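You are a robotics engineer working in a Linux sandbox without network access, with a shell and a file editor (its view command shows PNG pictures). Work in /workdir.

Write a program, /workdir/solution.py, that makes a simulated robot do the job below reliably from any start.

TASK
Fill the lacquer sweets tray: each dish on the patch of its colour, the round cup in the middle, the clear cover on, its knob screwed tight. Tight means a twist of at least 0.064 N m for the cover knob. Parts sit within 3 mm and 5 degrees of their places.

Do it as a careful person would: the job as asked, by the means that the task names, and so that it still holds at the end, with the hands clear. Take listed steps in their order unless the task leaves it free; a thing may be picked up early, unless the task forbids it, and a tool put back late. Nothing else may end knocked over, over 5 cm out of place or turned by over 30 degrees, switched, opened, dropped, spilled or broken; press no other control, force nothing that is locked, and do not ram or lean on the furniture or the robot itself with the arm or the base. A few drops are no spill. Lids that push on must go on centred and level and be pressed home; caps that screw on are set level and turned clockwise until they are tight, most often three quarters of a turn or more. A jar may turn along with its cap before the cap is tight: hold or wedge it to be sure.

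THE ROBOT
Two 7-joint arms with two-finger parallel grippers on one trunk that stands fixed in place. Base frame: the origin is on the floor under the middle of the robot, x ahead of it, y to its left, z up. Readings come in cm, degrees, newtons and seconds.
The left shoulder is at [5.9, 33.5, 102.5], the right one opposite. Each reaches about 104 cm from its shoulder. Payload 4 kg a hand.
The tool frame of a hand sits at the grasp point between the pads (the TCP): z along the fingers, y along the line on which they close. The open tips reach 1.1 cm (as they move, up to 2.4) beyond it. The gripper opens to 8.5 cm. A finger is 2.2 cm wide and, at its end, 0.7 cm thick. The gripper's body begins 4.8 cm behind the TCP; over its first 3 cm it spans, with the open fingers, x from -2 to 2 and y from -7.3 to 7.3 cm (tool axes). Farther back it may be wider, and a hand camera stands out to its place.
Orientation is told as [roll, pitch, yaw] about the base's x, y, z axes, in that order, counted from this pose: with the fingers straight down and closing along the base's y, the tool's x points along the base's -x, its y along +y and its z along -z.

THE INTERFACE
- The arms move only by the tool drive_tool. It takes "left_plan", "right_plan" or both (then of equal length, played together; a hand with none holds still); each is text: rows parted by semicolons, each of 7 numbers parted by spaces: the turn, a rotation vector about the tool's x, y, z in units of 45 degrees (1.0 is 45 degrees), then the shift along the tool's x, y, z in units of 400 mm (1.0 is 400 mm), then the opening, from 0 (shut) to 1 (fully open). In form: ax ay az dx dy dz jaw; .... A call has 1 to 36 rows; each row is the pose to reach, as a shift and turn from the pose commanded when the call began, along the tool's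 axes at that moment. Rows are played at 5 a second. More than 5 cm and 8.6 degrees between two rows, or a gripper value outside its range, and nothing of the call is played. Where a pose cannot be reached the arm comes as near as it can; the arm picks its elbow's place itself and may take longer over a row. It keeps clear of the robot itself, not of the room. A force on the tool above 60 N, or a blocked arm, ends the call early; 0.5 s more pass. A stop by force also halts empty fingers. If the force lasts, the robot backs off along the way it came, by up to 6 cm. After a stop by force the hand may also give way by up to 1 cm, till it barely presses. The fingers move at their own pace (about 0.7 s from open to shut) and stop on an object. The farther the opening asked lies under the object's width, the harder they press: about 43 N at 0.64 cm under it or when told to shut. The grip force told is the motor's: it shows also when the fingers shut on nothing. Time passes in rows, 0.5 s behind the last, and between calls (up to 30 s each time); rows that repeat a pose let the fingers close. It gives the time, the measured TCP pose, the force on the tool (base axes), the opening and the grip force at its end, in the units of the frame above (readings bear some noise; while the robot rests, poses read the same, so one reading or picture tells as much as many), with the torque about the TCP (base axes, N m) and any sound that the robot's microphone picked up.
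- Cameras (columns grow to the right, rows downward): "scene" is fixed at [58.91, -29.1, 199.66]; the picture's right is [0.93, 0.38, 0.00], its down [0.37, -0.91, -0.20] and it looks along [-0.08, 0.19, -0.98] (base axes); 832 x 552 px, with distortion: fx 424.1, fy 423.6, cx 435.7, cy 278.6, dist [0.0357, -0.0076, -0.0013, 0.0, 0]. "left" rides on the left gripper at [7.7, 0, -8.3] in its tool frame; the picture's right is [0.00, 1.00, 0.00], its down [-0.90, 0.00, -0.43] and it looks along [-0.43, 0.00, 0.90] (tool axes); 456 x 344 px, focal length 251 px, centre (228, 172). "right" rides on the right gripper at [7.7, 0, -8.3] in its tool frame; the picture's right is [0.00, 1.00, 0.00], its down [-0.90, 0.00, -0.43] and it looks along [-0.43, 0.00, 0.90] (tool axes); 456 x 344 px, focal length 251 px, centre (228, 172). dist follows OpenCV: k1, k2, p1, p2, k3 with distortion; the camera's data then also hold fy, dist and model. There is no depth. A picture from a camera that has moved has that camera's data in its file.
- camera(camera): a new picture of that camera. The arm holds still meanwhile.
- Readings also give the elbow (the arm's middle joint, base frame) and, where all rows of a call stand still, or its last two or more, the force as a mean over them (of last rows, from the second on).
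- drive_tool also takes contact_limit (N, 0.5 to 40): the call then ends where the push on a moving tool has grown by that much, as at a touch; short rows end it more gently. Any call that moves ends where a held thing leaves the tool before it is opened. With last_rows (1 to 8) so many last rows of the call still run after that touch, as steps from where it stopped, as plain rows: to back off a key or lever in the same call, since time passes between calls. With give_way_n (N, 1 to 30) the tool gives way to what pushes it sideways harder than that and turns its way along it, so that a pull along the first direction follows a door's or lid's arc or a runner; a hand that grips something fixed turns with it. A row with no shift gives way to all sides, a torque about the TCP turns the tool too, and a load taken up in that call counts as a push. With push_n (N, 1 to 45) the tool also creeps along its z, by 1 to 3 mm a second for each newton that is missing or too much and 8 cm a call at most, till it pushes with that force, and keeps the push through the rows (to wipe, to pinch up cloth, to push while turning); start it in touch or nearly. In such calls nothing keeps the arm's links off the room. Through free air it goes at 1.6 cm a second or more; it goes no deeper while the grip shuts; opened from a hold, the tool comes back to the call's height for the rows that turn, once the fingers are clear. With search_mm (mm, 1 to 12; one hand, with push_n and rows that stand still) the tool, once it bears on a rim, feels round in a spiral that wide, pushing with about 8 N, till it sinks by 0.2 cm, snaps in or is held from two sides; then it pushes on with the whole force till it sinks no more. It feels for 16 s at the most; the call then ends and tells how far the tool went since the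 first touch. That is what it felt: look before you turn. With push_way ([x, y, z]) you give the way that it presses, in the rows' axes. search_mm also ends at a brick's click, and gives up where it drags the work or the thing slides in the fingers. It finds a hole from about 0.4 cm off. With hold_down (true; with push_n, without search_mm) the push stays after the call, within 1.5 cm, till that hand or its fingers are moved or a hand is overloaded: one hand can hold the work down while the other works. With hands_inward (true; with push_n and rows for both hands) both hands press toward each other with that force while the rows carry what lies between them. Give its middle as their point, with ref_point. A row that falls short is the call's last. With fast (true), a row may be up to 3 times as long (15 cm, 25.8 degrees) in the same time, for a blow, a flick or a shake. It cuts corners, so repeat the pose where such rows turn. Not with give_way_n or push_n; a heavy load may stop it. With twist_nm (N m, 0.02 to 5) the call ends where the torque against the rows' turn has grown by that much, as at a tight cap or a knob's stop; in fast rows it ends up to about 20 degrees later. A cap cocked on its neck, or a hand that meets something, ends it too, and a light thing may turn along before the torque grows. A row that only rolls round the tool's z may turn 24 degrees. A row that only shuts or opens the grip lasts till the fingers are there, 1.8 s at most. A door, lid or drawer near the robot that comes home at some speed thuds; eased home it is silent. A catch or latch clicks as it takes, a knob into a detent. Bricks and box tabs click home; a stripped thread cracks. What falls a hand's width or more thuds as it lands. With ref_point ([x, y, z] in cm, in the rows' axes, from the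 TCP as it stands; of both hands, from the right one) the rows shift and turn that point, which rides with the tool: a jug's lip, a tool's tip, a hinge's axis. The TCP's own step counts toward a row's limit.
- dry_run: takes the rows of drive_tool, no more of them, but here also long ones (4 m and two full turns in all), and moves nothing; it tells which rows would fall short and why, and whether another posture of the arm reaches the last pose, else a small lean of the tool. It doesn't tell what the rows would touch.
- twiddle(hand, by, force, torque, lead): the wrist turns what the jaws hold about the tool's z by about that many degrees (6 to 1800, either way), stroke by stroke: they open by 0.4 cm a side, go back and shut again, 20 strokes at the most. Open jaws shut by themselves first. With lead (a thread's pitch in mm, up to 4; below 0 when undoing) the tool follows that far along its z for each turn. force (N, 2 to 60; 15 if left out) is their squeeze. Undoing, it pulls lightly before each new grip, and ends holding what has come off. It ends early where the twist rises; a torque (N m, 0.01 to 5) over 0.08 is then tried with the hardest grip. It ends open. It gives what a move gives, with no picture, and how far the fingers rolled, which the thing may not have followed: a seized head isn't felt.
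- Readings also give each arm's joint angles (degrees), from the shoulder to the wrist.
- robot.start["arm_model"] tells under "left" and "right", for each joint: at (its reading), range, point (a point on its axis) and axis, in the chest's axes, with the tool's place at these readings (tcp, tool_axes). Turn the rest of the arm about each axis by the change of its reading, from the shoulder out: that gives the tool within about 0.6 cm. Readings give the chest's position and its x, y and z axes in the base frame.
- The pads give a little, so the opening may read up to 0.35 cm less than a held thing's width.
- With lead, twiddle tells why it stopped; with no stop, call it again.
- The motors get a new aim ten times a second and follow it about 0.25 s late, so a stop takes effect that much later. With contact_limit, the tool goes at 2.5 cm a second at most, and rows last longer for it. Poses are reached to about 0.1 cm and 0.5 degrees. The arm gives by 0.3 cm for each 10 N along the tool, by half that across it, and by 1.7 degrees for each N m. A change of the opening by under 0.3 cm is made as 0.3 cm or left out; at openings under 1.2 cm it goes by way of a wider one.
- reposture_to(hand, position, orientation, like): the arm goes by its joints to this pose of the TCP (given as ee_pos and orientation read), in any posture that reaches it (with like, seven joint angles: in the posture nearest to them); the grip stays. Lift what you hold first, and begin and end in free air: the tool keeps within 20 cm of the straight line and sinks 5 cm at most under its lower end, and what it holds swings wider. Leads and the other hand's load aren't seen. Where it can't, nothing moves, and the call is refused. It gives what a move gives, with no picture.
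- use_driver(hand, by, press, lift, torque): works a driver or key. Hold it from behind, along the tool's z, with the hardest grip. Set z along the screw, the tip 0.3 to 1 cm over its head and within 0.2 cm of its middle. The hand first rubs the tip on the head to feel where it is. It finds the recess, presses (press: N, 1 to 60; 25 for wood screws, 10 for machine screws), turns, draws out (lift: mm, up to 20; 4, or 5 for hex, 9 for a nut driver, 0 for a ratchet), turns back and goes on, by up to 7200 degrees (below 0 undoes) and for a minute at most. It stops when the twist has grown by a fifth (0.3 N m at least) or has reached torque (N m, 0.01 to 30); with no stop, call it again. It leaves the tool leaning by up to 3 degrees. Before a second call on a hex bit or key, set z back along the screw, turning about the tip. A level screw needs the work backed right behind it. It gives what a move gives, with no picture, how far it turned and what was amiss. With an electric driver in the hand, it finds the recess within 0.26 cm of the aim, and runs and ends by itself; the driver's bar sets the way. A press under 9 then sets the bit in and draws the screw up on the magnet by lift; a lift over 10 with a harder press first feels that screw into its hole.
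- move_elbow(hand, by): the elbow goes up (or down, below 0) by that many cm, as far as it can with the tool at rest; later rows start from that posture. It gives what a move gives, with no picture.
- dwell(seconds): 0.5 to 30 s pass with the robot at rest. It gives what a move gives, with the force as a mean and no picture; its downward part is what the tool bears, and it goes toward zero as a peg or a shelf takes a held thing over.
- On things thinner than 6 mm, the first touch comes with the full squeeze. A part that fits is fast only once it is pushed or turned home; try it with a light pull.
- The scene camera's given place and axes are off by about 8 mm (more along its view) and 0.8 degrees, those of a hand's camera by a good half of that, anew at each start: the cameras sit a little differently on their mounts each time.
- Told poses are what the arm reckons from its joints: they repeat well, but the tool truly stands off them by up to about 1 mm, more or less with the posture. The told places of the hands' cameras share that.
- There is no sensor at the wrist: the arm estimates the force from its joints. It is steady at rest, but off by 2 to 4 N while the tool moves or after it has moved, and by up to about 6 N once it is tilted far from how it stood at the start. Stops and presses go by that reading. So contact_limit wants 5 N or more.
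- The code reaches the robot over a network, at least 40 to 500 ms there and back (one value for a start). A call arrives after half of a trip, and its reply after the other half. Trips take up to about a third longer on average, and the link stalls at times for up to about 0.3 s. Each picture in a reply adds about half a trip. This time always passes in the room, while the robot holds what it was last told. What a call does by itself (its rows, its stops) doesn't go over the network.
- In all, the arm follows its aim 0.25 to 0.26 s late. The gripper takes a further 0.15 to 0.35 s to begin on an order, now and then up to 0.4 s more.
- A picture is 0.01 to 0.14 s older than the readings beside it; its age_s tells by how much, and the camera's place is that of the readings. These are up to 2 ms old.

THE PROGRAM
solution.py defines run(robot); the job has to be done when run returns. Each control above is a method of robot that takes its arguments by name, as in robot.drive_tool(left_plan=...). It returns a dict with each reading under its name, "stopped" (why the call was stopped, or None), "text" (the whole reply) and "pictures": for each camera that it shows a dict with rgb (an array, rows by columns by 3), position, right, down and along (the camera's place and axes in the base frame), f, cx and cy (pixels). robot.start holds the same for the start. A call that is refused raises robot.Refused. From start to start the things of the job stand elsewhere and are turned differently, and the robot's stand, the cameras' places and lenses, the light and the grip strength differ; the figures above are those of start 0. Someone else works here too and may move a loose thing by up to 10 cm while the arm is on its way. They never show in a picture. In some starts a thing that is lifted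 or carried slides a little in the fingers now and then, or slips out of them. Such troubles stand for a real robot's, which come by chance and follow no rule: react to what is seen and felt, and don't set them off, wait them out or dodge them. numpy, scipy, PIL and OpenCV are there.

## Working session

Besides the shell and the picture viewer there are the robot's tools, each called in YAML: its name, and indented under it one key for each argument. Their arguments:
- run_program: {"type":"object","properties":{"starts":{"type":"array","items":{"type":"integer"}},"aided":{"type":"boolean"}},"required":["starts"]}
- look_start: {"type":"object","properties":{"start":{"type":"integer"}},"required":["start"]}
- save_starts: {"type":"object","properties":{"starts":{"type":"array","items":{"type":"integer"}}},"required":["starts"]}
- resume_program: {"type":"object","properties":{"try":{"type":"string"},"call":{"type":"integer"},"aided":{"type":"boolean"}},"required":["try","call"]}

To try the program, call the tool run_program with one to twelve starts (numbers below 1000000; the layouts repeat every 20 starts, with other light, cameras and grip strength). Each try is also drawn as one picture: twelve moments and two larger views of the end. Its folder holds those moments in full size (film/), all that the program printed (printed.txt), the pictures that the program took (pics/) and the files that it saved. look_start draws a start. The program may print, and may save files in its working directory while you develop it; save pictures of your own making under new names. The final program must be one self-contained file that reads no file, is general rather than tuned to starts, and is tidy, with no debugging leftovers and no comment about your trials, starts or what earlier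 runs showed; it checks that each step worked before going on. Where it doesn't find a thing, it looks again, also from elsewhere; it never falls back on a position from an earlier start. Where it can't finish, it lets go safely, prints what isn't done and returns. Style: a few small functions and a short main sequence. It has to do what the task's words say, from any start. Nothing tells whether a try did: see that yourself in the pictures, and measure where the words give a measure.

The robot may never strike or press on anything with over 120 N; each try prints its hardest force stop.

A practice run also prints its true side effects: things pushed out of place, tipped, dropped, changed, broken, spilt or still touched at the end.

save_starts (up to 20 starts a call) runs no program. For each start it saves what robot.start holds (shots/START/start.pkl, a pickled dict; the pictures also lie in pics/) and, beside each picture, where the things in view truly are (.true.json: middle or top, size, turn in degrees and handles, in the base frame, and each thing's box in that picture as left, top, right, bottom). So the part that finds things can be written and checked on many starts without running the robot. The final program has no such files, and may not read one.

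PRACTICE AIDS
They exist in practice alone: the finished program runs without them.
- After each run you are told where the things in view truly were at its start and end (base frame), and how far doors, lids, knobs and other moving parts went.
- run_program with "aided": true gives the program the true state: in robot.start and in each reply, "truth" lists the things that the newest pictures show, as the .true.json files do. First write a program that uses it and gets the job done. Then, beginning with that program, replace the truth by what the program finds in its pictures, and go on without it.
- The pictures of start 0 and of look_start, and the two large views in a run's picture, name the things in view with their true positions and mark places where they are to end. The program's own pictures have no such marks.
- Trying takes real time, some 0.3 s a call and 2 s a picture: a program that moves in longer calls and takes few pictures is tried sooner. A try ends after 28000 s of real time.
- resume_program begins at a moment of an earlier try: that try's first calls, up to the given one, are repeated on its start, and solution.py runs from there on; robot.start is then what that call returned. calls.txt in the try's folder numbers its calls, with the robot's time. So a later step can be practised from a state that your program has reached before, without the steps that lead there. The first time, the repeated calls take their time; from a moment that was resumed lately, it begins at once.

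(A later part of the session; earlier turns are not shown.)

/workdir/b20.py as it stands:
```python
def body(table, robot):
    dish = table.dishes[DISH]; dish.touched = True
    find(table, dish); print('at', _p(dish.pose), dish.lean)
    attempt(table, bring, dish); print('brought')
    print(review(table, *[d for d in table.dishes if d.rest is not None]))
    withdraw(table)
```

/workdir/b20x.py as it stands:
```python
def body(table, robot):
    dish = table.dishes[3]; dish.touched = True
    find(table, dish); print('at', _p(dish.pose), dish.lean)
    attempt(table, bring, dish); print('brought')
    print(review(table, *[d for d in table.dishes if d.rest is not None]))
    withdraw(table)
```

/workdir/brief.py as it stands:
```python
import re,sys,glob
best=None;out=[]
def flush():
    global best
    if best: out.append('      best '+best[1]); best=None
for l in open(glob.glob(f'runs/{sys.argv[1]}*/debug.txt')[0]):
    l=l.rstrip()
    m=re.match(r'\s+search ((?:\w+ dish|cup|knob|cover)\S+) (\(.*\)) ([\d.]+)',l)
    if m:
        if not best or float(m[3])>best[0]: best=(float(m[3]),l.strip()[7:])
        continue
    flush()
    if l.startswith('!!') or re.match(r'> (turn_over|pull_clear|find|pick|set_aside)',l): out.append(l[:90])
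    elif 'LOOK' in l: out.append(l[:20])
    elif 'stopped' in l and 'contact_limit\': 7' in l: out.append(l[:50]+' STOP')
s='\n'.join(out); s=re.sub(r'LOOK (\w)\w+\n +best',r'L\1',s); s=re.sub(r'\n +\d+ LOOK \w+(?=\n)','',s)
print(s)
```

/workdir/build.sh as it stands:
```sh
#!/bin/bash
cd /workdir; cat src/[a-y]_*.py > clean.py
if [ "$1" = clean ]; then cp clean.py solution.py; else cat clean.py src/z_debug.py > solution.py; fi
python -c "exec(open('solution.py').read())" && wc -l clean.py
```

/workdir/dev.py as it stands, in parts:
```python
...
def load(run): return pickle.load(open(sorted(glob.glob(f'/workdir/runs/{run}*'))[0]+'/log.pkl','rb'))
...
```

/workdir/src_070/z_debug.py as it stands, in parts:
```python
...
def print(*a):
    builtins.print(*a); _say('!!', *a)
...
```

resume_program:
  try: "070_start415"
  call: 148

```text
start 415: the program ran to its end; ended at 372 s after 42 calls; force stops 0; side effects: none; picture: runs/071_start415/film.png
truly, at the start (base frame, cm): lacquer sweets tray middle [59.2, 3.6, 83.0], turned -91.0 degrees; red sweets dish middle [61.7, 20.0, 83.5], turned -79.0 degrees; yellow sweets dish middle [61.5, 44.4, 83.5], turned -11.0 degrees; green sweets dish middle [68.7, -13.5, 83.5], turned -133.0 degrees; pink sweets dish middle [51.1, 20.4, 83.5], turned -179.0 degrees; blue sweets dish middle [69.6, 30.9, 83.5], turned -95.0 degrees; purple sweets dish middle [49.7, -22.9, 83.5], turned -18.0 degrees; round sweets cup middle [57.9, -12.6, 84.2], turned -132.0 degrees; clear tray cover middle [54.6, -41.1, 85.0], turned -104.0 degrees; cover knob middle [58.3, -23.9, 83.5], turned 9.0 degrees; pestle middle [78.0, 15.0, 90.0], turned -90.0 degrees
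truly, at the end (base frame, cm): lacquer sweets tray middle [57.9, 4.3, 83.0], turned -91.0 degrees; red sweets dish middle [63.7, 4.1, 84.3], turned -91.0 degrees; yellow sweets dish middle [61.5, 44.4, 83.5], turned -11.0 degrees; green sweets dish middle [55.3, 9.3, 84.3], turned 28.0 degrees; pink sweets dish middle [52.3, 4.4, 84.3], turned 88.0 degrees; blue sweets dish middle [69.6, 30.9, 83.5], turned -95.0 degrees; purple sweets dish middle [60.6, -0.5, 84.3], turned -151.0 degrees; round sweets cup middle [57.9, -12.6, 84.2], turned -132.0 degrees; clear tray cover middle [54.6, -41.1, 85.0], turned -104.0 degrees; cover knob middle [58.3, -23.9, 83.5], turned 9.0 degrees; tea cup middle [78.0, 45.0, 84.1], turned -86.0 degrees; lime middle [78.0, -47.0, 84.0], turned -80.0 degrees
truly, parts that move: citrus press ram slides from 0 (shut) to 70 (open) mm: 0 at the start, 0 to 0 on the way, 0 at the end
at (52.55,6.18,84.62 y-150.2 t35.8) 0
Trouble: the fingers did not get round the pink dish
brought
True
```

```bash
cd /workdir && grep -v "search pink dish\(90\|-90\|180\)" runs/071_start415/debug.txt | cut -c1-150 | head -50; grep "search tray" runs/070_start415/debug.txt | head -24 | cut -c1-60 | tail -13
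```

```text
> find  pink dish
  1 t289.7 l n4 (52.07,4.46,98.95 y158.1 t0.1) w190 j [40, 34, 16, 70, -9, 77, -3] jaw 4.73 0.1 F[-0.2, 0.4, -0.4] Tz -0.16   
  2 LOOK left
     search pink dish0 (52.55,6.18,84.62 y-150.2 t35.8) 1.00
!! at (52.55,6.18,84.62 y-150.2 t35.8) 0
> bring  pink dish
> pick  left pink dish
!! Trouble: the fingers did not get round the pink dish
> make_safe 
> find  pink dish
  3 t294.9 l n4 (52.52,6.20,99.01 y159.9 t0.1) w190 j [38, 34, 16, 71, -9, 76, -3] jaw 4.73 0.1 F[-0.2, 0.2, 0.4] Tz -0.14   
  4 LOOK left
     search pink dish0 (52.65,6.17,84.80 y-150.5 t36.7) 0.98
> bring  pink dish
> pull_clear  pink dish
> pick  left pink dish
  5 t303.3 l n19 (51.57,6.16,92.32 y59.6 t0.0) w91 j [25, 36, -9, 80, 6, 65, 86] jaw 8.53 0.0 F[0.6, 0.4, 0.6] Tz -0.19   
  6 LOOK left
     search pink dish0 (52.07,6.98,85.05 y149.6 t37.0) 1.00
  7 t304.3 l n1 (51.56,6.17,92.32 y59.7 t0.0) w91 j [25, 36, -9, 80, 6, 65, 86] jaw 8.53 0.0 F[0.5, 0.4, 0.7] Tz -0.2   
  8 t308.5 l n18 (51.54,6.18,86.98 y59.7 t0.1) w91 j [25, 40, -8, 84, 6, 57, 85] jaw 8.53 0.0 F[0.5, -0.2, 0.5] Tz 0.06 {'contact_limit': 7}  
  9 t309.9 l n1 (51.54,6.19,87.01 y59.7 t0.0) w91 j [25, 40, -8, 84, 6, 57, 85] jaw 7.11 29.0 F[0.5, -0.1, 0.7] Tz -0.05   
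  10 t310.7 l n1 (51.50,6.22,88.48 y59.7 t0.1) w91 j [25, 38, -9, 83, 6, 59, 85] jaw 7.11 28.4 F[0.1, -1.0, -0.8] Tz 0.0   
> set_aside  left
  11 t311.7 l n1 (51.51,6.22,90.24 y59.7 t0.1) w91 j [25, 37, -9, 81, 6, 62, 85] jaw 7.11 28.0 F[1.0, 0.2, 0.3] Tz -0.15   
  12 t315.1 l n14 (51.45,22.22,90.19 y59.5 t0.3) w74 j [8, 30, -8, 95, 5, 55, 103] jaw 7.11 28.4 F[-0.4, -0.6, -0.7] Tz -0.17   
  13 LOOK left
     hold (0.95,-0.05,-1.96 y89.9 t37.0) -> (1.02,-0.12,-2.00 y90.4 t37.0) [ 0.01 -0.01  0.4 ]
> lower left
  14 t316.1 l n1 (51.38,22.21,90.20 y59.5 t0.1) w74 j [8, 30, -8, 95, 5, 56, 103] jaw 7.11 28.9 F[-0.3, -0.1, -1.9] Tz -0.08   
  15 t320.6 l n20 (51.37,22.18,87.85 y59.5 t0.1) w74 j [8, 32, -8, 96, 5, 52, 102] jaw 7.11 28.5 F[0.7, 0.2, -0.4] Tz -0.14 {'contact_limit': 6}  
  16 t324.6 l n20 (51.38,22.16,86.17 y59.5 t0.2) w74 j [8, 33, -8, 98, 6, 49, 102] jaw 7.11 28.6 F[-0.6, 0.8, 0.9] Tz 0.07 {'contact_limit': 6} stoppe
   < lower 2.170337321857147
> let_go left
  17 t325.8 l n1 (51.38,22.16,86.17 y59.5 t0.2) w74 j [8, 33, -8, 98, 6, 49, 102] jaw 8.09 0.0 F[-0.5, 0.8, 1.0] Tz 0.07   
  18 t327.0 l n3 (51.34,22.24,91.21 y59.5 t0.2) w74 j [7, 29, -9, 94, 5, 57, 103] jaw 8.09 0.0 F[0.6, 0.9, -1.2] Tz -0.02   
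> find  pink dish
  19 t329.0 l n7 (52.54,22.10,99.00 y59.5 t0.3) w73 j [7, 26, -10, 84, 5, 71, 103] jaw 8.09 0.1 F[0.1, 0.8, 0.1] Tz -0.16   
  20 LOOK left
     search pink dish0 (52.59,22.44,82.00 y-144.7 t0.0) 1.00
> pick  left pink dish
  21 t336.2 l n16 (52.61,22.44,88.42 y125.0 t0.3) w138 j [18, 32, 8, 94, -5, 54, 47] jaw 6.66 0.1 F[0.1, 0.5, 0.2] Tz -0.17   
  22 LOOK left
     search pink dish0 (52.60,22.45,82.00 y-144.7 t0.0) 1.00
  23 t339.2 l n1 (52.62,22.45,88.44 y125.0 t0.2) w138 j [18, 32, 8, 94, -5, 54, 47] jaw 6.66 0.1 F[0.1, 0.4, 0.2] Tz -0.18   
  24 t341.8 l n10 (52.59,22.47,85.58 y125.5 t0.2) w139 j [18, 35, 8, 96, -5, 50, 46] jaw 6.66 0.0 F[1.0, 0.0, 1.1] Tz 0.0 {'contact_limit': 7}  
  25 t343.0 l n1 (52.58,22.47,85.60 y125.5 t0.3) w139 j [18, 35, 8, 96, -5, 50, 46] jaw 5.71 25.9 F[1.1, -0.1, 1.4] Tz 0.0   
  26 t344.0 l n1 (52.61,22.48,87.09 y125.4 t0.2) w139 j [19, 33, 9, 95, -6, 52, 47] jaw 5.71 25.9 F[-0.2, 0.4, -2.0] Tz -0.31   
> set_on  left tray 
  27 t345.0 l n2 (52.58,22.46,90.65 y125.5 t0.2) w139 j [19, 31, 9, 93, -5, 57, 46] jaw 5.71 26.2 F[0.5, 0.3, -1.3] Tz -0.11   
     search tray0 (59.25,4.23,82.00 y-1.3 t0.0) 1.00
     search tray0 (59.71,3.72,82.00 y-1.2 t0.0) 1.00
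     search tray0 (59.70,3.52,82.00 y-1.2 t0.0) 1.00
     search tray0 (59.26,3.73,82.00 y-1.0 t0.0) 1.00
     search tray0 (59.25,3.71,82.00 y-1.0 t0.0) 0.96
     search tray0 (59.22,3.73,82.00 y-1.0 t0.0) 1.00
     search tray0 (57.92,4.42,82.00 y-1.5 t0.0) 0.95
     search tray0 (57.90,4.35,82.00 y-1.5 t0.0) 0.95
     search tray0 (57.88,4.32,82.00 y-1.4 t0.0) 0.87
     search tray0 (57.87,4.35,82.00 y-1.6 t0.0) 1.00
     search tray0 (57.92,4.34,82.00 y-1.6 t0.0) 0.91
     search tray0 (57.90,4.33,82.00 y-1.6 t0.0) 0.76
     search tray0 (57.87,4.37,82.00 y-1.8 t0.0) 0.99
```

```bash
cd /workdir && grep -c "pull_clear" runs/*/debug.txt | grep -v ":0"; for r in 047_start106 048_start106; do python brief.py $r | cut -c1-120| grep -B14 -A6 "pull_clear" | head -40; done; grep -h "jaw 8.[0-9]* [23][0-9]" runs/04[5-9]*/debug.txt | head -3 | cut -c1-100; tail -n 30 b1[0-9].py | head -150
```

```text
runs/048_start106/debug.txt:2
runs/057_start276/debug.txt:1
runs/065_start339/debug.txt:1
runs/066_start400/debug.txt:1
runs/066_start403/debug.txt:1
runs/066_start404/debug.txt:1
runs/066_start405/debug.txt:4
runs/066_start407/debug.txt:1
runs/067_start401/debug.txt:2
runs/068_start405/debug.txt:1
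runs/069_start401/debug.txt:1
runs/069_start405/debug.txt:1
runs/069_start408/debug.txt:2
runs/069_start409/debug.txt:4
runs/069_start410/debug.txt:3
runs/070_start409/debug.txt:5
runs/070_start415/debug.txt:2
runs/070_start416/debug.txt:1
runs/071_start415/debug.txt:1
!! staged pink dish out
> pick  left pink dish
  65 Ll pink dish0 (51.00,31.92,82.00 y0.3 t0.0) 1.00
  67 t263.0 l n10 (51.07,31.90,86.66 y90.5 t0.4) w STOP
  70 Ll pink dish0 (50.99,31.88,82.00 y0.3 t0.0) 1.00
  72 t270.5 l n10 (51.02,31.84,86.65 y90.0 t0.0) w STOP
  75 Ll pink dish0 (50.98,31.90,82.00 y0.3 t0.0) 1.00
  77 t278.0 l n10 (50.98,31.87,86.71 y90.4 t0.1) w STOP
  80 Ll pink dish0 (50.99,31.91,82.00 y0.3 t0.0) 1.00
  82 t285.4 l n10 (51.05,31.92,86.67 y90.4 t0.6) w STOP
  85 Ll pink dish0 (50.99,31.90,82.00 y0.2 t0.0) 1.00
  87 t292.9 l n10 (51.08,31.96,86.67 y90.0 t0.3) w STOP
  90 Ll pink dish0 (50.99,31.92,82.00 y0.3 t0.0) 1.00
  92 t300.3 l n10 (51.06,31.88,86.65 y90.5 t0.2) w STOP
> pull_clear  pink dish
> pick  left pink dish
  95 Ll pink dish0 (52.83,31.98,82.00 y-89.6 t0.0) 1.00
> set_aside  left
!! Trouble: the fingers did not get round the pink dish
> find  pink dish
  110 Ll pink dish0 (50.13,40.95,82.00 y0.3 t0.0) 1.00
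--
!! staged purple dish out
> pick  left purple dish
  207 Ll purple dish0 (50.94,-2.12,82.00 y0.2 t0.0) 1.00
  209 t532.3 l n10 (51.05,-2.13,86.70 y90.2 t0.4)  STOP
  212 Ll purple dish0 (50.92,-2.11,82.00 y0.0 t0.0) 1.00
  214 t540.9 l n10 (50.97,-2.18,86.70 y90.3 t0.4)  STOP
  217 Ll purple dish0 (50.95,-2.08,82.00 y0.1 t0.0) 1.00
  219 t548.9 l n10 (51.02,-2.11,86.68 y89.9 t0.2)  STOP
  222 Ll purple dish0 (50.93,-2.11,82.00 y-0.0 t0.0) 1.00
  224 t557.4 l n10 (50.96,-2.14,86.71 y90.0 t0.0)  STOP
  227 Ll purple dish0 (50.94,-2.12,82.00 y0.1 t0.0) 1.00
  229 t565.6 l n10 (50.91,-2.12,86.72 y90.0 t0.1)  STOP
  232 Ll purple dish0 (50.94,-2.09,82.00 y0.1 t0.0) 1.00
  234 t573.7 l n10 (50.97,-2.06,86.69 y90.1 t0.5)  STOP
> pull_clear  purple dish
> pick  right purple dish
  240 Lr purple dish0 (52.74,-1.89,82.00 y-89.9 t0.0) 1.00
> set_aside  right
  23 t188.1 l n1 (51.51,61.40,83.83 y140.5 t62.2) w109 j [-94, 79, -64, 90, 2, 44, 99] jaw 8.13 34.7
  24 t189.1 l n2 (51.50,61.36,86.89 y141.0 t61.8) w110 j [-95, 75, -65, 91, 0, 45, 97] jaw 8.13 34.8
  25 t192.2 l n12 (52.26,60.79,87.24 y140.8 t28.1) w110 j [-26, 52, -16, 66, 35, 83, 42] jaw 8.13 34
==> b10.py <==
def body(table, robot):
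    knob, hand = table.knob, table.hands[1]
    try:
        travel(table, hand, hand.station(52, -20, 110, 220))
        j = np.array(_LOG['last']['right_joint angles'])
        j[4:] = wrap(j[4] + 180), -j[5], wrap(j[6] + 180)
        r = robot.reposture_to(hand='right', position=hand.pose[:3, 3].tolist(), orientation=[0, 0, float(yaw_of(hand.pose))], like=j.tolist())
        hand.read(r); hand.aim = hand.pose
        print('staged', r['right_joint angles'], hand.contorted, hand.wound)
        hand.move(raised(hand.pose, -16))
        find(table, knob)
        print('found', _LOG['last']['right_joint angles'], hand.contorted)
        attempt(table, start_knob, knob)
        print('started')
    except Trouble as t: print('FAILED', t)
    withdraw(table)

==> b11.py <==
def body(table, robot):
    for hand in table.hands:
        for dist in (47, 60):
            for aslant in (110, 90, 250, 270):
                try:
                    b = -15 * hand.sign
                    x, y = hand.shoulder[:2, 3] + dist * np.array([np.cos(np.radians(b)), np.sin(np.radians(b))])
                    spot = hand.station(x, y, TABLE + 9, aslant)
                    leaning = lambda lean, h: spot @ frame((0, 0, PIVOT + h), (0, lean, 0)) @ upright(0, 0, 1.5)
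                    travel(table, hand, leaning(0, 5))
                    out = []
                    for lean, h in ((-28, 0), (62, 0), (62, 5), (0, 5)):
                        hand.move(leaning(lean, h))
                        if (lean, h) == (62, 0): elbow = _LOG['last'][hand.side + '_elbow']
                        e = inv(leaning(lean, h)) @ hand.pose
                        out.append((np.round(_LOG['last'][hand.side + '_joint angles']).astype(int).tolist(), round(float(norm(e[:3, 3])), 1)))
                    print(hand.side, dist, aslant, out[0], out[1], out[3], elbow)
                except Trouble as t: print(hand.side, dist, aslant, t)
    withdraw(table)

==> b12.py <==
def body(table, robot):
    global look_in_hand
    keep, keep2 = View.hollow, look_in_hand
    for thing in [t for t in table.things if t.name in NAMES]:
        thing.touched = True
        View.hollow = lambda self, ring: not keep(self, ring)
        def stage(table, thing):
            global look_in_hand
            find(table, thing)
            hand = nearest_hand(table, thing.pose)
            print('staging', thing.name, thing.lean)
            pick(table, hand, thing, thing.pose)
            if thing is table.knob:
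                if thing.lean: hand.hold = hand.hold @ upright(0, 0, 0, 180)
                thing.lay(90 if thing.lean else 180)
                look_in_hand = lambda *a: None
            try: turn_over(table, hand)
            finally: look_in_hand = keep2
        try:
            for _ in range(2): attempt(table, stage, thing)
            View.hollow = keep
            find(table, thing)
            print('staged', thing.name, thing.lean)
            attempt(table, start_knob if thing is table.knob else bring, thing)
            print('brought')
        except Trouble as t: print('FAILED', t); make_safe(table)
    withdraw(table)

==> b13.py <==
def body(table, robot):
    global carry_over
    keep, offsets = carry_over, list(OFFSETS)
    def dropping(table, hand, goal, height, wound=None):
        if not offsets or hand.load is not table.knob or apart(goal, table.cover.pose) > .5:
            return keep(table, hand, goal, height, wound)
        way = upright(*offsets.pop(0), 0)
        keep(table, hand, way @ goal, height, wound)
        print('DROP at', way[:2, 3])
        hand.set_jaws(4.5)
    carry_over = dropping
    try:
        attempt(table, start_knob, table.knob)
        print('knob started', _p(table.cover.pose))
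    except Trouble as t: print('FAILED', t)
    withdraw(table)

==> b14.py <==
def body(table, robot):
    try: fill(table)
    except Trouble as t: print('FAILED', t)
    withdraw(table)

==> b15.py <==
def body(table, robot):
    g = table.dishes[2]; g.touched = True
    try:
        find(table, g)
        attempt(table, bring, g)
        print('brought')
    except Trouble as t: print('FAILED', t)
    withdraw(table)

==> b16.py <==
        hand = nearest_hand(table, thing.pose)
        pick(table, hand, thing, thing.pose)
        obstacles, W = table.obstacles(thing), 8.1
        def leaning(spot, lean, z): return spot @ frame((0, 0, z), (0, lean, 0)) @ upright(0, 0, tip_length(W) - .5)
        def room(spot):
            points = [apply(leaning(spot, lean, 1.3), hand_points(8.5)) for lean in (-28, 62)]
            return min(obstacles.query(np.vstack(points))[0].min(), obstacles.query(spot[:3, 3])[0] - thing.radius - 2, 3)
        places = free_spots(table, thing, [hand], 12, 48, 60)[:400:3]
        spot = max((hand.station(*place, wound) for place in places for wound in (110, 90, 250, 270)), key=room)
        set_down(table, hand, spot @ upright(1.8, 0, 0, 180))
        hand.opening = 8.5
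        travel(table, hand, leaning(spot, 0, 10))
        hand.move(leaning(spot, 62, 10))
        hand.move(leaning(spot, 62, 1.5), .3, contact_limit=7)
        hand.set_jaws(7.2)
        for lean in (62, -28): hand.move(leaning(spot, lean, 4.6))
        hand.move(leaning(spot, -28, .9), .12, contact_limit=6)
        hand.set_jaws(8.5)
        hand.move(leaning(spot, -28, 10)); hand.move(leaning(spot, 0, 10))
        print('staged', thing.name, _p(spot @ upright(0, 0, 0, 90)))
        thing.pose = spot @ upright(2, 3, 0, 50)
    for thing in [t for t in table.dishes if t.name.split()[0] in NAMES]:
        try:
            attempt(table, stage, thing)
            find(table, thing)
            attempt(table, bring, thing)
            print('brought')
        except Trouble as t: print('FAILED', t); make_safe(table)
    withdraw(table)
NAMES = ('red', 'yellow', 'green', 'pink', 'blue', 'purple')

==> b17.py <==
def body(table, robot):
    by = {d.colour: d for d in table.dishes}
    def stage(table, pair):
        a, b, where = pair
        hand = nearest_hand(table, a.pose)
        # b's outer corner next to a's narrow end or outer wall
        place = a.pose @ (upright(-2.75 - 4.05 - .25, 1.8, 0, -90) if where == 'in' else upright(2.82 + 4.05 + .15, -1.8, 0, 90))
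        hand = fetch(table, b, place)
        set_down(table, hand, place)
        print('staged', a.name, where)
    for a, b, where in PAIRS:
        a, b = by[a], by[b]
        try:
            find(table, a)
            hand = nearest_hand(table, a.pose); pick(table, hand, a, a.pose)
```

```bash
cd /workdir && python brief.py 057_start276 | cut -c1-120| grep -B14 -A12 "pull_clear"; cat b17.py | tail -12; ls runs | grep -n "^04[6-8]\|^057"
```

```text
> find  red dish
  2 Ll red dish0 (65.48,21.36,82.00 y108.4 t0.0) 1.00
!! at (65.48,21.36,82.00 y108.4 t0.0)
> pick  left red dish
> pull_clear  red dish
> pick  left red dish
  10 Ll red dish0 (64.88,22.91,82.00 y17.9 t0.0) 0.94
> set_aside  left
!! Trouble: the fingers did not get round the red dish
> find  red dish
  25 Ll red dish0 (64.58,24.43,82.00 y107.5 t0.0) 1.00
> pick  left red dish
  27 Ll red dish0 (64.57,24.33,82.00 y107.7 t0.0) 0.98
!! brought
    for a, b, where in PAIRS:
        a, b = by[a], by[b]
        try:
            find(table, a)
            hand = nearest_hand(table, a.pose); pick(table, hand, a, a.pose)
            set_down(table, hand, upright(*free_spots(table, a, [hand], 12, 40, 62)[0], 0)); find(table, a)
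            stage(table, (a, b, where))
            attempt(table, bring, a); print('brought')
            attempt(table, bring, b); print('brought')
        except Trouble as t: print('FAILED', t); make_safe(table)
    withdraw(table)
PAIRS = [('yellow', 'blue', 'in'), ('pink', 'red', 'out'), ('purple', 'green', 'out')]
85:046_start106
86:047_start106
87:048_start106
115:057_start276
```

```bash
cd /workdir && head -3 runs/057_start276/calls.txt; head -3 runs/048_start106/calls.txt; ls runs/057_start276; python - <<'E'
from dev import *
L=load('057_start276'); print(L['looks'][0]['hand'][:3,3], L['looks'][0]['poses']['red dish'][:3,3])
for r in ('055_start276','056_start276'):
    L=load(r)
    for k in L['looks']:
        p=k['poses'].get('red dish')
        if p is not None and k['rests']['red dish'] is None and k['n']>30: print(r,k['n'],k['side'],k['hand'][:3,3].round(1),p[:2,3].round(1),k['load']) if np.linalg.norm(k['hand'][:2,3]-p[:2,3])<8 else None
E
grep -n "red dish\|STOP\|stopped" runs/056_start276/debug.txt | grep -v "seated\|dish90\|dish-90\|dish180" | cut -c1-140 | sed -n '8,40p'
```

```text
1 0.3 s camera
2 0.8 s camera
3 5.9 s drive_tool
1 0.1 s camera
2 0.2 s camera
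3 6.5 s drive_tool
calls.txt
debug.txt
film
film.png
log.pkl
pics
printed.txt
solution.py
[57.77 21.88 98.99] [57.8  21.87 82.  ]
055_start276 111 left [57.9 21.9 88.4] [57.9 21.9] None
055_start276 118 left [57.8 21.9 99. ] [57.8 21.9] None
055_start276 123 left [65.5 21.3 95.5] [65.5 21.4] None
055_start276 133 left [54.8  2.2 90.3] [54.7  2.2] red dish
055_start276 136 left [54.7  2.2 88. ] [54.7  2.1] red dish
055_start276 142 left [49.1  2.2 99. ] [54.7  2.1] None
056_start276 101 left [57.8 21.9 88.5] [57.9 22. ] None
056_start276 110 left [54.8  2.2 90.6] [54.8  2.2] red dish
056_start276 113 left [54.7  2.7 88. ] [54.7  2.3] red dish
056_start276 119 left [49.   2.3 99. ] [54.7  2.2] None
180:  72 t167.6 r n18 (46.08,7.18,86.40 y-150.9 t0.1) w196 j [54, 45, 18, 75, -14, 62, -6] jaw 5.72 25.3 F[-0.5, -0.1, -1.8] Tz -0.03 {'cont
220:  94 t216.5 l n18 (43.25,2.30,86.38 y89.8 t0.1) w130 j [40, 34, 1, 95, -1, 51, 52] jaw 5.69 25.5 F[-1.4, 0.6, 0.1] Tz 0.11 {'contact_lim
232:> bring  red dish
233:> pick  left red dish
237:     search red dish0 (57.74,21.83,82.00 y112.8 t0.0) 1.00
259:  115 t260.8 l n18 (54.60,2.67,86.47 y-86.6 t0.3) w306 j [55, 50, 46, 75, -36, 69, -100] jaw 5.69 25.1 F[-1.2, 0.8, 0.6] Tz 0.05 {'conta
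265:> review  red dish
282:  127 t285.4 l n2 (42.98,32.90,90.63 y125.7 t0.1) w127 j [9, 18, 12, 113, -5, 49, 60] jaw 4.81 0.1 F[-1.5, 1.5, -1.4] Tz -0.24  stopped 
324:  144 t320.2 l n18 (51.86,7.20,86.44 y149.9 t0.2) w180 j [37, 40, 14, 85, -11, 56, 10] jaw 5.72 24.8 F[-2.1, 1.0, 0.3] Tz 0.06 {'contact
364:  162 t351.2 l n18 (51.90,7.00,86.37 y149.6 t0.3) w180 j [37, 39, 13, 86, -10, 56, 9] jaw 5.72 26.7 F[-0.7, 1.1, 0.2] Tz 0.16 {'contact_
402:  182 t393.3 l n18 (46.45,-3.11,86.38 y-27.6 t0.1) w15 j [24, 45, -31, 81, 25, 61, 147] jaw 5.69 24.3 F[-2.0, 1.1, 0.6] Tz 0.08 {'contac
440:  202 t432.7 r n18 (48.79,2.03,88.04 y19.6 t0.3) w20 j [36, 42, -6, 77, 5, 62, 157] jaw 5.76 28.0 F[-0.3, -0.2, 1.2] Tz 0.0 {'contact_li
452:> review  purple dish green dish pink dish red dish yellow dish blue dish cup
483:  221 t470.6 r n10 (51.66,-38.67,91.12 y-31.3 t0.4) w25 j [-1, 28, 10, 96, -6, 57, 162] jaw 2.95 28.6 F[-0.3, -0.2, -0.8] Tz -0.02 {'con
491:  225 t484.9 r n11 (51.67,-38.64,91.00 y29.1 t0.5) w325 j [36, 47, 76, 98, -48, 75, -100] jaw 2.95 28.2 F[0.2, -0.7, 1.1] Tz -0.27 {'con
515:  242 t538.9 r n29 (51.62,-38.62,90.81 y30.7 t0.3) w323 j [-5, 28, 3, 96, -2, 55, -141] jaw 2.95 22.7 F[-1.6, 0.6, -0.8] Tz 0.03 {'push_
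524:  249 t564.9 r n29 (51.66,-38.64,90.84 y80.4 t0.4) w273 j [-20, 30, -19, 96, 12, 56, -103] jaw 2.95 22.8 F[-2.1, -0.8, -0.5] Tz -0.02 {'
531:> review  blue dish purple dish red dish pink dish yellow dish green dish cup
553:  261 t590.9 r n3 (51.61,-38.60,97.48 y72.6 t0.2) w281 j [-19, 25, -17, 89, 8, 67, -108] jaw 2.0 0.1 F[0.6, -1.2, -0.5] Tz -0.14  stoppe
563:> review  blue dish purple dish red dish pink dish yellow dish green dish cup
600:  282 t633.2 r n18 (48.77,1.93,91.73 y118.4 t0.4) w281 j [24, 42, -29, 74, 21, 69, -116] jaw 2.95 28.3 F[0.5, -1.3, -1.8] Tz -0.12 {'con
613:> review  red dish yellow dish green dish pink dish blue dish purple dish cup cover
641:  301 t685.4 l n29 (49.05,2.07,91.64 y79.4 t0.2) w115 j [46, 36, 17, 81, -11, 64, 74] jaw 2.95 23.7 F[-1.9, 0.5, -1.0] Tz 0.0 {'push_n':
666:  320 t759.1 l n29 (49.20,2.04,91.61 y101.0 t0.5) w137 j [50, 38, 26, 81, -18, 66, 58] jaw 2.95 28.6 F[-3.9, 0.8, 0.2] Tz -0.02 {'push_n
675:  327 t774.3 l n5 (49.04,1.85,91.66 y-65.5 t0.5) w331 j [72, 56, 79, 82, -55, 85, -110] jaw 2.88 27.3 F[-3.4, -0.3, -0.6] Tz 0.04 {'push
681:> review  red dish yellow dish green dish pink dish blue dish purple dish cup cover
703:red dish (54.70,2.18,82.80 y-0.4 t0.0)
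```

```bash
cd /workdir && sed 's/DISH/0/' b20.py > b20x.py && python mkresume.py 055_start276 118 b20x.py
```

```text
1207 clean.py
```

resume_program:
  try: "055_start276"
  call: 117

```text
start 276: the program ran to its end; ended at 392 s after 53 calls; force stops 0; side effects: none; picture: runs/072_start276/film.png
truly, at the start (base frame, cm): lacquer sweets tray middle [48.9, 2.2, 83.0], turned -91.0 degrees; red sweets dish middle [57.8, 21.8, 83.5], turned 23.0 degrees; yellow sweets dish middle [42.9, 32.8, 83.5], turned -54.0 degrees; green sweets dish middle [49.9, -14.8, 83.5], turned 91.0 degrees; pink sweets dish middle [43.4, 21.0, 83.5], turned 96.0 degrees; blue sweets dish middle [54.6, 43.5, 83.5], turned -68.0 degrees; purple sweets dish middle [40.8, -15.2, 83.5], turned 113.0 degrees; round sweets cup middle [59.2, -20.0, 84.2], turned -124.0 degrees; clear tray cover middle [51.7, -38.6, 85.0], turned -11.0 degrees; cover knob middle [48.7, -22.8, 83.5], turned 176.0 degrees; pestle middle [68.0, 15.0, 90.0], turned -90.0 degrees; stone mortar middle [73.0, 3.0, 86.3], turned -90.0 degrees; juice glass middle [70.0, 37.0, 86.0], turned -82.0 degrees; tea cup middle [68.0, 45.0, 84.1], turned -86.0 degrees
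truly, at the end (base frame, cm): lacquer sweets tray middle [48.9, 2.2, 83.0], turned -91.0 degrees; red sweets dish middle [54.6, 2.1, 84.3], turned -91.0 degrees; yellow sweets dish middle [42.9, 32.8, 83.5], turned -54.0 degrees; green sweets dish middle [46.0, 7.1, 84.3], turned 29.0 degrees; pink sweets dish middle [43.3, 2.3, 84.3], turned 90.0 degrees; blue sweets dish middle [54.6, 43.5, 83.5], turned -68.0 degrees; purple sweets dish middle [51.7, -2.8, 84.3], turned -150.0 degrees; round sweets cup middle [59.2, -20.0, 84.2], turned -124.0 degrees; clear tray cover middle [51.7, -38.6, 85.0], turned -11.0 degrees; cover knob middle [48.7, -22.8, 83.5], turned 176.0 degrees; tea cup middle [68.0, 45.0, 84.1], turned -86.0 degrees; lime middle [68.0, -47.0, 84.0], turned -80.0 degrees; juice glass middle [70.0, 37.0, 86.0], turned -82.0 degrees; sponge middle [70.0, -38.0, 83.6]; kumquat middle [76.0, -47.0, 83.4], turned -93.0 degrees; pestle middle [68.0, 15.0, 90.0], turned -90.0 degrees
at (65.49,21.36,82.00 y108.4 t0.0) 0
Trouble: the fingers did not get round the red dish
brought
True
```

```bash
cd /workdir && grep -v "search red dish\(90\|-90\|180\)" runs/072_start276/debug.txt | cut -c1-170 | head -44
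```

```text
> find  red dish
  1 t261.1 l n4 (57.77,21.88,98.99 y22.7 t0.4) w35 j [5, 33, -14, 72, 8, 76, 139] jaw 6.61 0.1 F[-1.7, 0.8, -0.9] Tz -0.01   
  2 LOOK left
     search red dish0 (65.49,21.36,82.00 y108.4 t0.0) 1.00
!! at (65.49,21.36,82.00 y108.4 t0.0) 0
> bring  red dish
> pick  left red dish
  3 t267.0 l n2 (57.80,21.84,101.68 y22.7 t0.4) w35 j [5, 32, -14, 68, 8, 80, 140] jaw 6.61 0.0 F[-1.2, -0.3, 0.3] Tz -0.12   
  4 t269.4 l n7 (65.53,21.34,101.65 y18.2 t0.0) w30 j [6, 45, -14, 46, 10, 90, 146] jaw 6.61 0.1 F[-2.2, 0.9, -0.7] Tz 0.06   
  5 t273.5 l n7 (65.64,21.34,95.46 y18.2 t1.0) w30 j [4, 46, -15, 56, 10, 78, 145] jaw 6.64 0.2 F[-0.7, 1.4, 0.3] Tz -0.07 {'contact_limit': 10} stopped in row 5 (left ha
  6 t275.2 l n4 (65.37,21.23,101.72 y18.3 t0.6) w30 j [6, 45, -14, 45, 10, 91, 146] jaw 6.61 0.0 F[-1.5, -0.1, -1.7] Tz -0.09   
!! Trouble: the fingers did not get round the red dish
> make_safe 
> find  red dish
  7 t277.0 l n4 (65.39,21.29,101.65 y18.3 t0.7) w30 j [6, 45, -14, 45, 11, 91, 146] jaw 6.61 0.1 F[-2.2, 0.4, -1.2] Tz -0.1   
  8 t279.0 l n2 (65.46,21.30,98.97 y18.3 t0.7) w30 j [6, 46, -15, 50, 11, 86, 145] jaw 6.61 0.2 F[-2.4, 1.9, -0.2] Tz 0.15 {'contact_limit': 10}  
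  9 LOOK left
     search red dish0 (65.49,21.33,82.00 y108.4 t0.0) 1.00
> bring  red dish
> pull_clear  red dish
> pick  left red dish
  10 t285.0 l n2 (65.41,21.31,101.23 y18.3 t0.7) w30 j [6, 45, -15, 46, 11, 90, 145] jaw 7.99 0.0 F[-2.2, 0.6, -1.3] Tz -0.21   
  11 t288.3 l n12 (64.49,20.98,101.29 y78.6 t0.1) w91 j [10, 42, -3, 50, 2, 88, 89] jaw 7.99 0.0 F[-1.9, 0.9, -1.6] Tz 0.0   
  12 t294.5 l n7 (64.46,21.04,88.05 y78.4 t0.2) w90 j [10, 47, -2, 66, 2, 67, 89] jaw 7.99 0.0 F[-0.8, 1.4, -0.5] Tz 0.17 {'contact_limit': 10}  
  13 LOOK left
     search red dish0 (64.43,20.97,82.00 y-11.8 t0.0) 1.00
  14 t296.2 l n1 (64.40,20.96,88.06 y78.4 t0.1) w91 j [10, 47, -2, 66, 2, 67, 89] jaw 7.99 0.2 F[-0.8, 1.5, -1.0] Tz 0.07   
  15 t299.1 l n10 (64.37,20.98,85.17 y78.4 t0.2) w91 j [10, 49, -2, 68, 2, 63, 89] jaw 7.99 0.0 F[-1.5, 1.2, -0.2] Tz 0.0 {'contact_limit': 7}  
  16 t300.6 l n1 (64.38,20.98,85.22 y78.4 t0.1) w91 j [10, 49, -2, 68, 2, 63, 89] jaw 7.04 24.7 F[-1.6, 1.1, -0.3] Tz -0.04   
  17 t301.8 l n1 (64.42,20.99,86.66 y78.4 t0.2) w91 j [10, 48, -3, 67, 2, 66, 89] jaw 7.04 24.4 F[-1.8, -0.3, -1.5] Tz -0.11   
> set_aside  left
  18 t304.1 l n7 (64.42,20.96,99.30 y78.5 t0.1) w91 j [10, 43, -3, 53, 2, 84, 89] jaw 7.04 24.5 F[-2.7, 0.8, -1.2] Tz -0.2   
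  19 t306.1 l n5 (59.95,23.02,99.22 y78.1 t0.2) w89 j [8, 35, -4, 67, 3, 78, 90] jaw 7.04 24.7 F[-0.8, 0.4, -1.6] Tz -0.04   
  20 t311.0 l n5 (59.96,23.04,89.21 y78.1 t0.2) w89 j [9, 40, -3, 78, 2, 62, 90] jaw 7.04 24.9 F[-0.4, 1.3, -1.8] Tz 0.07 {'contact_limit': 10}  
  21 LOOK left
     hold (-0.00,-0.06,-3.22 y-90.2 t0.1) -> (-0.04,0.01,-3.18 y-90.1 t0.2) [ 0.04 -0.07  0.05]
> lower left
  22 t312.8 l n1 (59.97,23.04,89.22 y78.6 t0.4) w90 j [8, 40, -3, 77, 2, 63, 90] jaw 7.04 24.7 F[0.2, 1.8, -1.1] Tz 0.06   
  23 t317.6 l n20 (59.99,23.05,86.82 y78.5 t0.4) w89 j [8, 42, -3, 79, 2, 60, 90] jaw 7.04 24.5 F[-2.3, 0.8, -0.7] Tz 0.2 {'contact_limit': 6}  
  24 t322.1 l n18 (60.05,23.06,85.21 y78.4 t0.2) w89 j [8, 43, -3, 80, 3, 57, 89] jaw 7.04 24.7 F[-1.6, 2.1, -0.5] Tz 0.12 {'contact_limit': 6} stopped in row 18 (left ha
   < lower 0.027855077147535212
> let_go left
  25 t323.6 l n1 (60.07,23.04,85.21 y78.4 t0.1) w89 j [8, 43, -3, 80, 3, 57, 89] jaw 8.08 0.1 F[-1.3, 1.8, -0.9] Tz 0.13   
  26 t325.1 l n3 (60.04,23.03,90.25 y78.5 t0.1) w89 j [8, 40, -4, 76, 3, 64, 89] jaw 8.08 0.1 F[-1.0, -0.1, -2.1] Tz -0.17   
```

```bash
cd /workdir && cp -r src src_072 && cat src/b_vision.py && ./build.sh clean && python -m pyflakes solution.py 2>&1 | head; awk '{ if (length($0)>135) print FILENAME": "FNR": "length($0) }' solution.py; cat chk.py
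```

```text
# ---------------------------------------------------------------- seeing

FLAT = (9, 9, 0, 0, 0, 90)          # how freely a fit may shift and turn a thing that stands on a known level
HELD = (9, 9, 1.5, .3, .3, 90)      # ... one that may have slid between the pads
LOOSE = (9, 9, 1.5, 15, 15, 90)     # ... and one that may lie anyhow


def tip_length(width):
    """How far the finger tips reach beyond the TCP at this opening."""
    return np.sqrt(5.71 ** 2 - (width / 2 - .49) ** 2) - 3.25


def finger_hulls(width):
    pad = [(1.1, 0, 0), (1.1, .8, 0), (1.1, 1.4, 2), (1.1, 0, 4), (1.1, 1.6, 4)]
    link = [(1.5, 1, 3.6), (1.5, 3, 4.6), (2, 4.5, 7.2), (2, -.5, 7), (1.5, 0, 4)]
    return [np.array([(front * x, side * (width / 2 + y), z - tip_length(width)) for x, y, z in part for front in (-1, 1)])
            for part in (pad, link) for side in (-1, 1)]


def sample(image, spots):
    spots = spots.astype(np.float32)
    return cv2.remap(image, spots[..., 0], spots[..., 1], cv2.INTER_LINEAR)


class View:
    """A picture from a hand's camera, white-balanced on the table."""

    def __init__(self, picture, hand):
        rgb = cv2.GaussianBlur(picture['rgb'].astype(np.float32), (0, 0), .6)
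        bright = rgb.max(axis=2)
        pale = (rgb.min(axis=2) > .7 * bright) & (bright > .5 * np.percentile(bright, 95))
        self.rgb = rgb / (np.median(rgb[pale], axis=0) if pale.any() else np.float32(160))
        self.hue, self.saturation, self.value = cv2.split(cv2.cvtColor(self.rgb, cv2.COLOR_RGB2HSV))
        self.chroma, self.burnt = self.saturation * self.value, np.clip((bright - 235) / 15, 0, 1)
        self.focal, self.centre = picture['f'], np.array([picture['cx'], picture['cy']]) - .5
        self.tool, self.eye, self.width, self.layers = hand.pose, hand.pose @ hand.camera, hand.width, {}

    def project(self, points):
        local = (points - self.eye[:3, 3]) @ self.eye[:3, :3]
        return local[..., :2] / np.maximum(local[..., 2:], .5) * self.focal + self.centre

    def likeness(self, colour):
        """How strongly each pixel shows a colour: about 1 on it, 0 off it. Overexposure pales it and shifts its hue."""
        if colour not in self.layers:
            if colour == 'black':
                layer = np.clip(1.5 - 1.6 * self.value - 2 * self.chroma, 0, 1)
            elif colour == 'glass':
                beside = cv2.dilate(cv2.blur(self.value, (3, 3)) + .01, np.ones((7, 7)))
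                layer = np.clip(2 - 2 * self.value / beside - 4 * np.maximum(self.saturation - .12, 0), 0, 1.2)
            elif colour == 'white':
                layer = np.clip(self.value - 2 * self.chroma, 0, 1.5) ** 3
            elif colour == 'china':
                layer = np.clip(self.value - self.chroma, 0, 1.2) ** 8
            else:
                hue, spread, chroma = COLOURS[colour]
                strength, spread = self.chroma / chroma * (1 + .8 * self.burnt), spread * (1 + 3 * self.burnt)
                layer = np.exp(-(wrap(self.hue - hue) / spread) ** 2) * np.clip(np.minimum(strength, 3.2 - 1.2 * strength), 0, 1.2)
            if colour == 'date':        # the cup's rim shades what lies under it
                layer = np.maximum(layer, np.clip(2 - 5 * self.value, 0, .6))
            self.layers[colour] = layer.astype(np.float32)
        return self.layers[colour]

    def hollow(self, ring):
        """Whether the inside of a ring differs in colour from its rim."""
        middle = ring.mean(axis=0)
        rim, *inside = colours = sample(self.rgb, self.project(middle + np.multiply.outer((.93, .7, .4), ring - middle)))
        shown = colours.any(axis=2).all(axis=0)
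        return shown.any() and np.median((norm(inside - rim, axis=2) / (norm(rim, axis=1) + .05))[:, shown]) > .11

    def cover_heights(self, things):
        """For each pixel, the height under which the fingers or these things may hide what is there."""
        heights = np.zeros(self.value.shape, np.float32)
        hulls = sorted((apply(thing.pose, thing.opaque) for thing in things), key=lambda hull: hull[:, 2].max())
        tops = [hull[:, 2].max() - .4 for hull in hulls] + [999] * 4
        for hull, top in zip(hulls + [apply(self.tool, hull) for hull in finger_hulls(self.width)], tops):
            cv2.fillConvexPoly(heights, cv2.convexHull(self.project(hull).round().astype(np.int32)), float(top))
        heights[[0, -1]] = heights[:, [0, -1]] = 999
        return cv2.dilate(heights, np.ones((7, 7)))


def shows(edges, view, heights):
    """Which of these edges (in the base frame) face the camera, and which of those are in plain sight."""
    facing = (edges.wall * unit(view.eye[:3, 3] - edges.at)).sum(axis=1)
    facing = (facing >= edges.low) & (facing <= edges.high)
    column, row = np.clip(view.project(edges.at).round(), 0, np.array(heights.shape[::-1]) - 1).astype(int).T
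    return facing, facing & (edges.at[:, 2] > heights[row, column])


def match(edges, view, reach):
    """Search reach pixels across each edge for its step in colour: the spots, their normals, and which were found."""
    spots = view.project(edges.at)
    normals = unit(view.project(edges.at + .01 * edges.along) - spots)[:, ::-1] * (-1, 1)
    steps = np.arange(-int(2 * reach) - 4, int(2 * reach) + 5) / 2
    scan = spots[:, None] + normals[:, None] * steps[:, None]
    rgb, like = sample(view.rgb, scan), np.zeros(scan.shape[:2], np.float32)
    for colour in np.unique(edges.colour):
        like[edges.colour == colour] = sample(view.likeness(colour), scan[edges.colour == colour])
    slope = norm(rgb[:, 5:-1] - rgb[:, 1:-5], axis=2) + np.maximum(like[:, 1:-5] - like[:, 5:-1], 0)
    before, here, after = slope[:, :-2], slope[:, 1:-1], slope[:, 2:]
    inside, outside, steps = like[:, 1:-7], like[:, 7:-1], steps[4:-4]
    good = (here >= before) & (here > after) & (here > .04) & (inside > 1.25 * outside + .08)
    merit = good * np.sqrt(here * np.abs(inside - outside)) * np.exp(-(steps / reach) ** 2)
    best = np.arange(len(spots)), merit.argmax(axis=1)
    between = .25 * (before - after)[best] / np.minimum((before - 2 * here + after)[best], -1e-6)
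    return spots + normals * (steps[best[1]] + np.clip(between, -.5, .5))[:, None], normals, good[best]


def fit(view, thing, start, heights, freedom=FLAT, reach=.5):
    """Fit a thing's edges to a view from a pose within reach cm: the pose, and the share of edges that agree."""
    freedom = np.array(freedom, float) * (1, 1, 1, 1, 1, not thing.is_round)
    free, change = np.flatnonzero(freedom), np.zeros(6)
    posed = lambda change: start @ frame(change[:3], change[3:])
    pixels = view.focal / norm(start[:3, 3] - view.eye[:3, 3])
    for radius in np.geomspace(max(reach * pixels, 2.), 2., 7):
        edges = thing.seen_from(apply(inv(posed(change)), view.eye[:3, 3]))
        facing, seen = shows(moved(edges, posed(change)), view, heights)
        if seen.sum() < max(15, .25 * facing.sum()):
            return start, 0.
        edges = only(edges, seen)
        spots, normals, found = match(moved(edges, posed(change)), view, radius)
        misses = lambda change: ((view.project(apply(posed(change), edges.at)) - spots) * normals).sum(axis=1)
        slopes = np.array([misses(change + .01 * np.eye(6)[k]) - misses(change) for k in free]).T / .01
        for _ in range(3):
            weighted = slopes.T * found / (1 + (misses(change) / (.25 * radius)) ** 2)
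            stiffness = 2. / freedom[free] ** 2
            change[free] -= np.linalg.solve(weighted @ slopes + np.diag(stiffness), weighted @ misses(change) + stiffness * change[free])
    glare = sample(view.burnt, spots + np.multiply.outer((3, -2), normals))     # it shifts an edge, and hides a pale one
    agree = found & (np.abs(misses(change)) < max(.9, .07 * pixels) + .5 * glare.max(axis=0))
    washed_out = np.isin(edges.colour, ('glass', 'white')) & (glare[0] > .5)
    groups = [agree[(edges.colour == colour) & ~washed_out] for colour in np.unique(edges.colour)]
    shares = sorted(max(group.mean(), .03) for group in groups if len(group) >= 8) or [.03]
    shares = shares[len(shares) // 5:]      # of the tray's many colours, one may be amiss
    in_sight = min(1, seen.sum() / facing.sum() + .4)
    return posed(change), np.exp(np.mean(np.log(shares))) * in_sight * thing.credit(view, posed(change))


def guesses(view, thing, level, count=4, cell=.2):
    """The likeliest poses of a thing standing on a level: its outline matched against the view seen from above."""
    middle = view.eye[:3, 3] + view.eye[:3, 2] * (level - view.eye[2, 3]) / view.eye[2, 2]
    span = np.arange(-1, 1, cell / (view.eye[2, 3] - level)) * (view.eye[2, 3] - level)
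    grid = np.stack(np.meshgrid(middle[0] + span, middle[1] + span, [level + thing.key], indexing='ij'), -1)[:, :, 0]
    edges = only(thing.edges, np.abs(thing.edges.at[:, 2] - thing.key) < .3)
    layers = {colour: cv2.GaussianBlur(sample(view.likeness(colour), view.project(grid)), (0, 0), .7) for colour in set(edges.colour)}
    half, peaks = int(thing.radius / cell) + 6, []
    nearness = 1 if thing.pose is None else .3 + 1 / (1 + (norm(grid[..., :2] - thing.pose[:2, 3], axis=2) / 12) ** 2)
    for yaw in np.arange(0, 360, 360 if thing.is_round else 8):
        turned, response = moved(edges, upright(0, 0, 0, yaw)), 0
        for colour, layer in layers.items():
            part, kernel = only(turned, turned.colour == colour), np.zeros((2 * half + 1,) * 2, np.float32)
            for offset, weight in ((.12, 1), (-.3, -1)):
                spots = (part.at + offset * np.cross((0, 0, 1), part.along))[:, :2] / cell + half
                np.add.at(kernel, tuple(spots.round().astype(int).T), weight)
            response = response + nearness * cv2.filter2D(layer, -1, kernel, borderType=cv2.BORDER_CONSTANT)
        tops = np.argwhere((response == cv2.dilate(response, np.ones((9, 9)))) & (response > max(.5 * response.max(), 3)))
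        peaks += [(response[i, j], *grid[i, j, :2], yaw) for i, j in tops]
    chosen = []
    for _, x, y, yaw in sorted(peaks, reverse=True)[:200]:
        if all(np.hypot(x - a, y - b) > .8 or abs(wrap(yaw - c)) > 20 for a, b, c in chosen):
            chosen.append((x, y, yaw))
    return [upright(x, y, level, yaw) for x, y, yaw in chosen[:count]]
1207 clean.py
python3.13: No module named pyflakes
solution.py: 112: 141
solution.py: 402: 137
solution.py: 511: 141
solution.py: 894: 138
# each line: start, then x y yaw of tray, red, yellow, green, pink, blue, purple, then x y of cup, cover
import sys, numpy as np
for line in sys.stdin:
    v=[float(x) for x in line.split()]
    if not v: continue
    s,t,d,c=v[0],v[1:4],np.reshape(v[4:22],(6,3)),np.reshape(v[22:26],(2,2))
    a=np.radians(t[2]+90+60*np.arange(6)); want=np.c_[t[0]+5.73*np.cos(a),t[1]+5.73*np.sin(a)]
    print(int(s),'dish mm',np.round(10*np.linalg.norm(d[:,:2]-want,axis=1),1).max(),'deg',np.abs((d[:,2]-t[2]-60*np.arange(6)+180)%360-180).max(),'cup, cover mm',np.round(10*np.linalg.norm(c-t[:2],axis=1),1))
```

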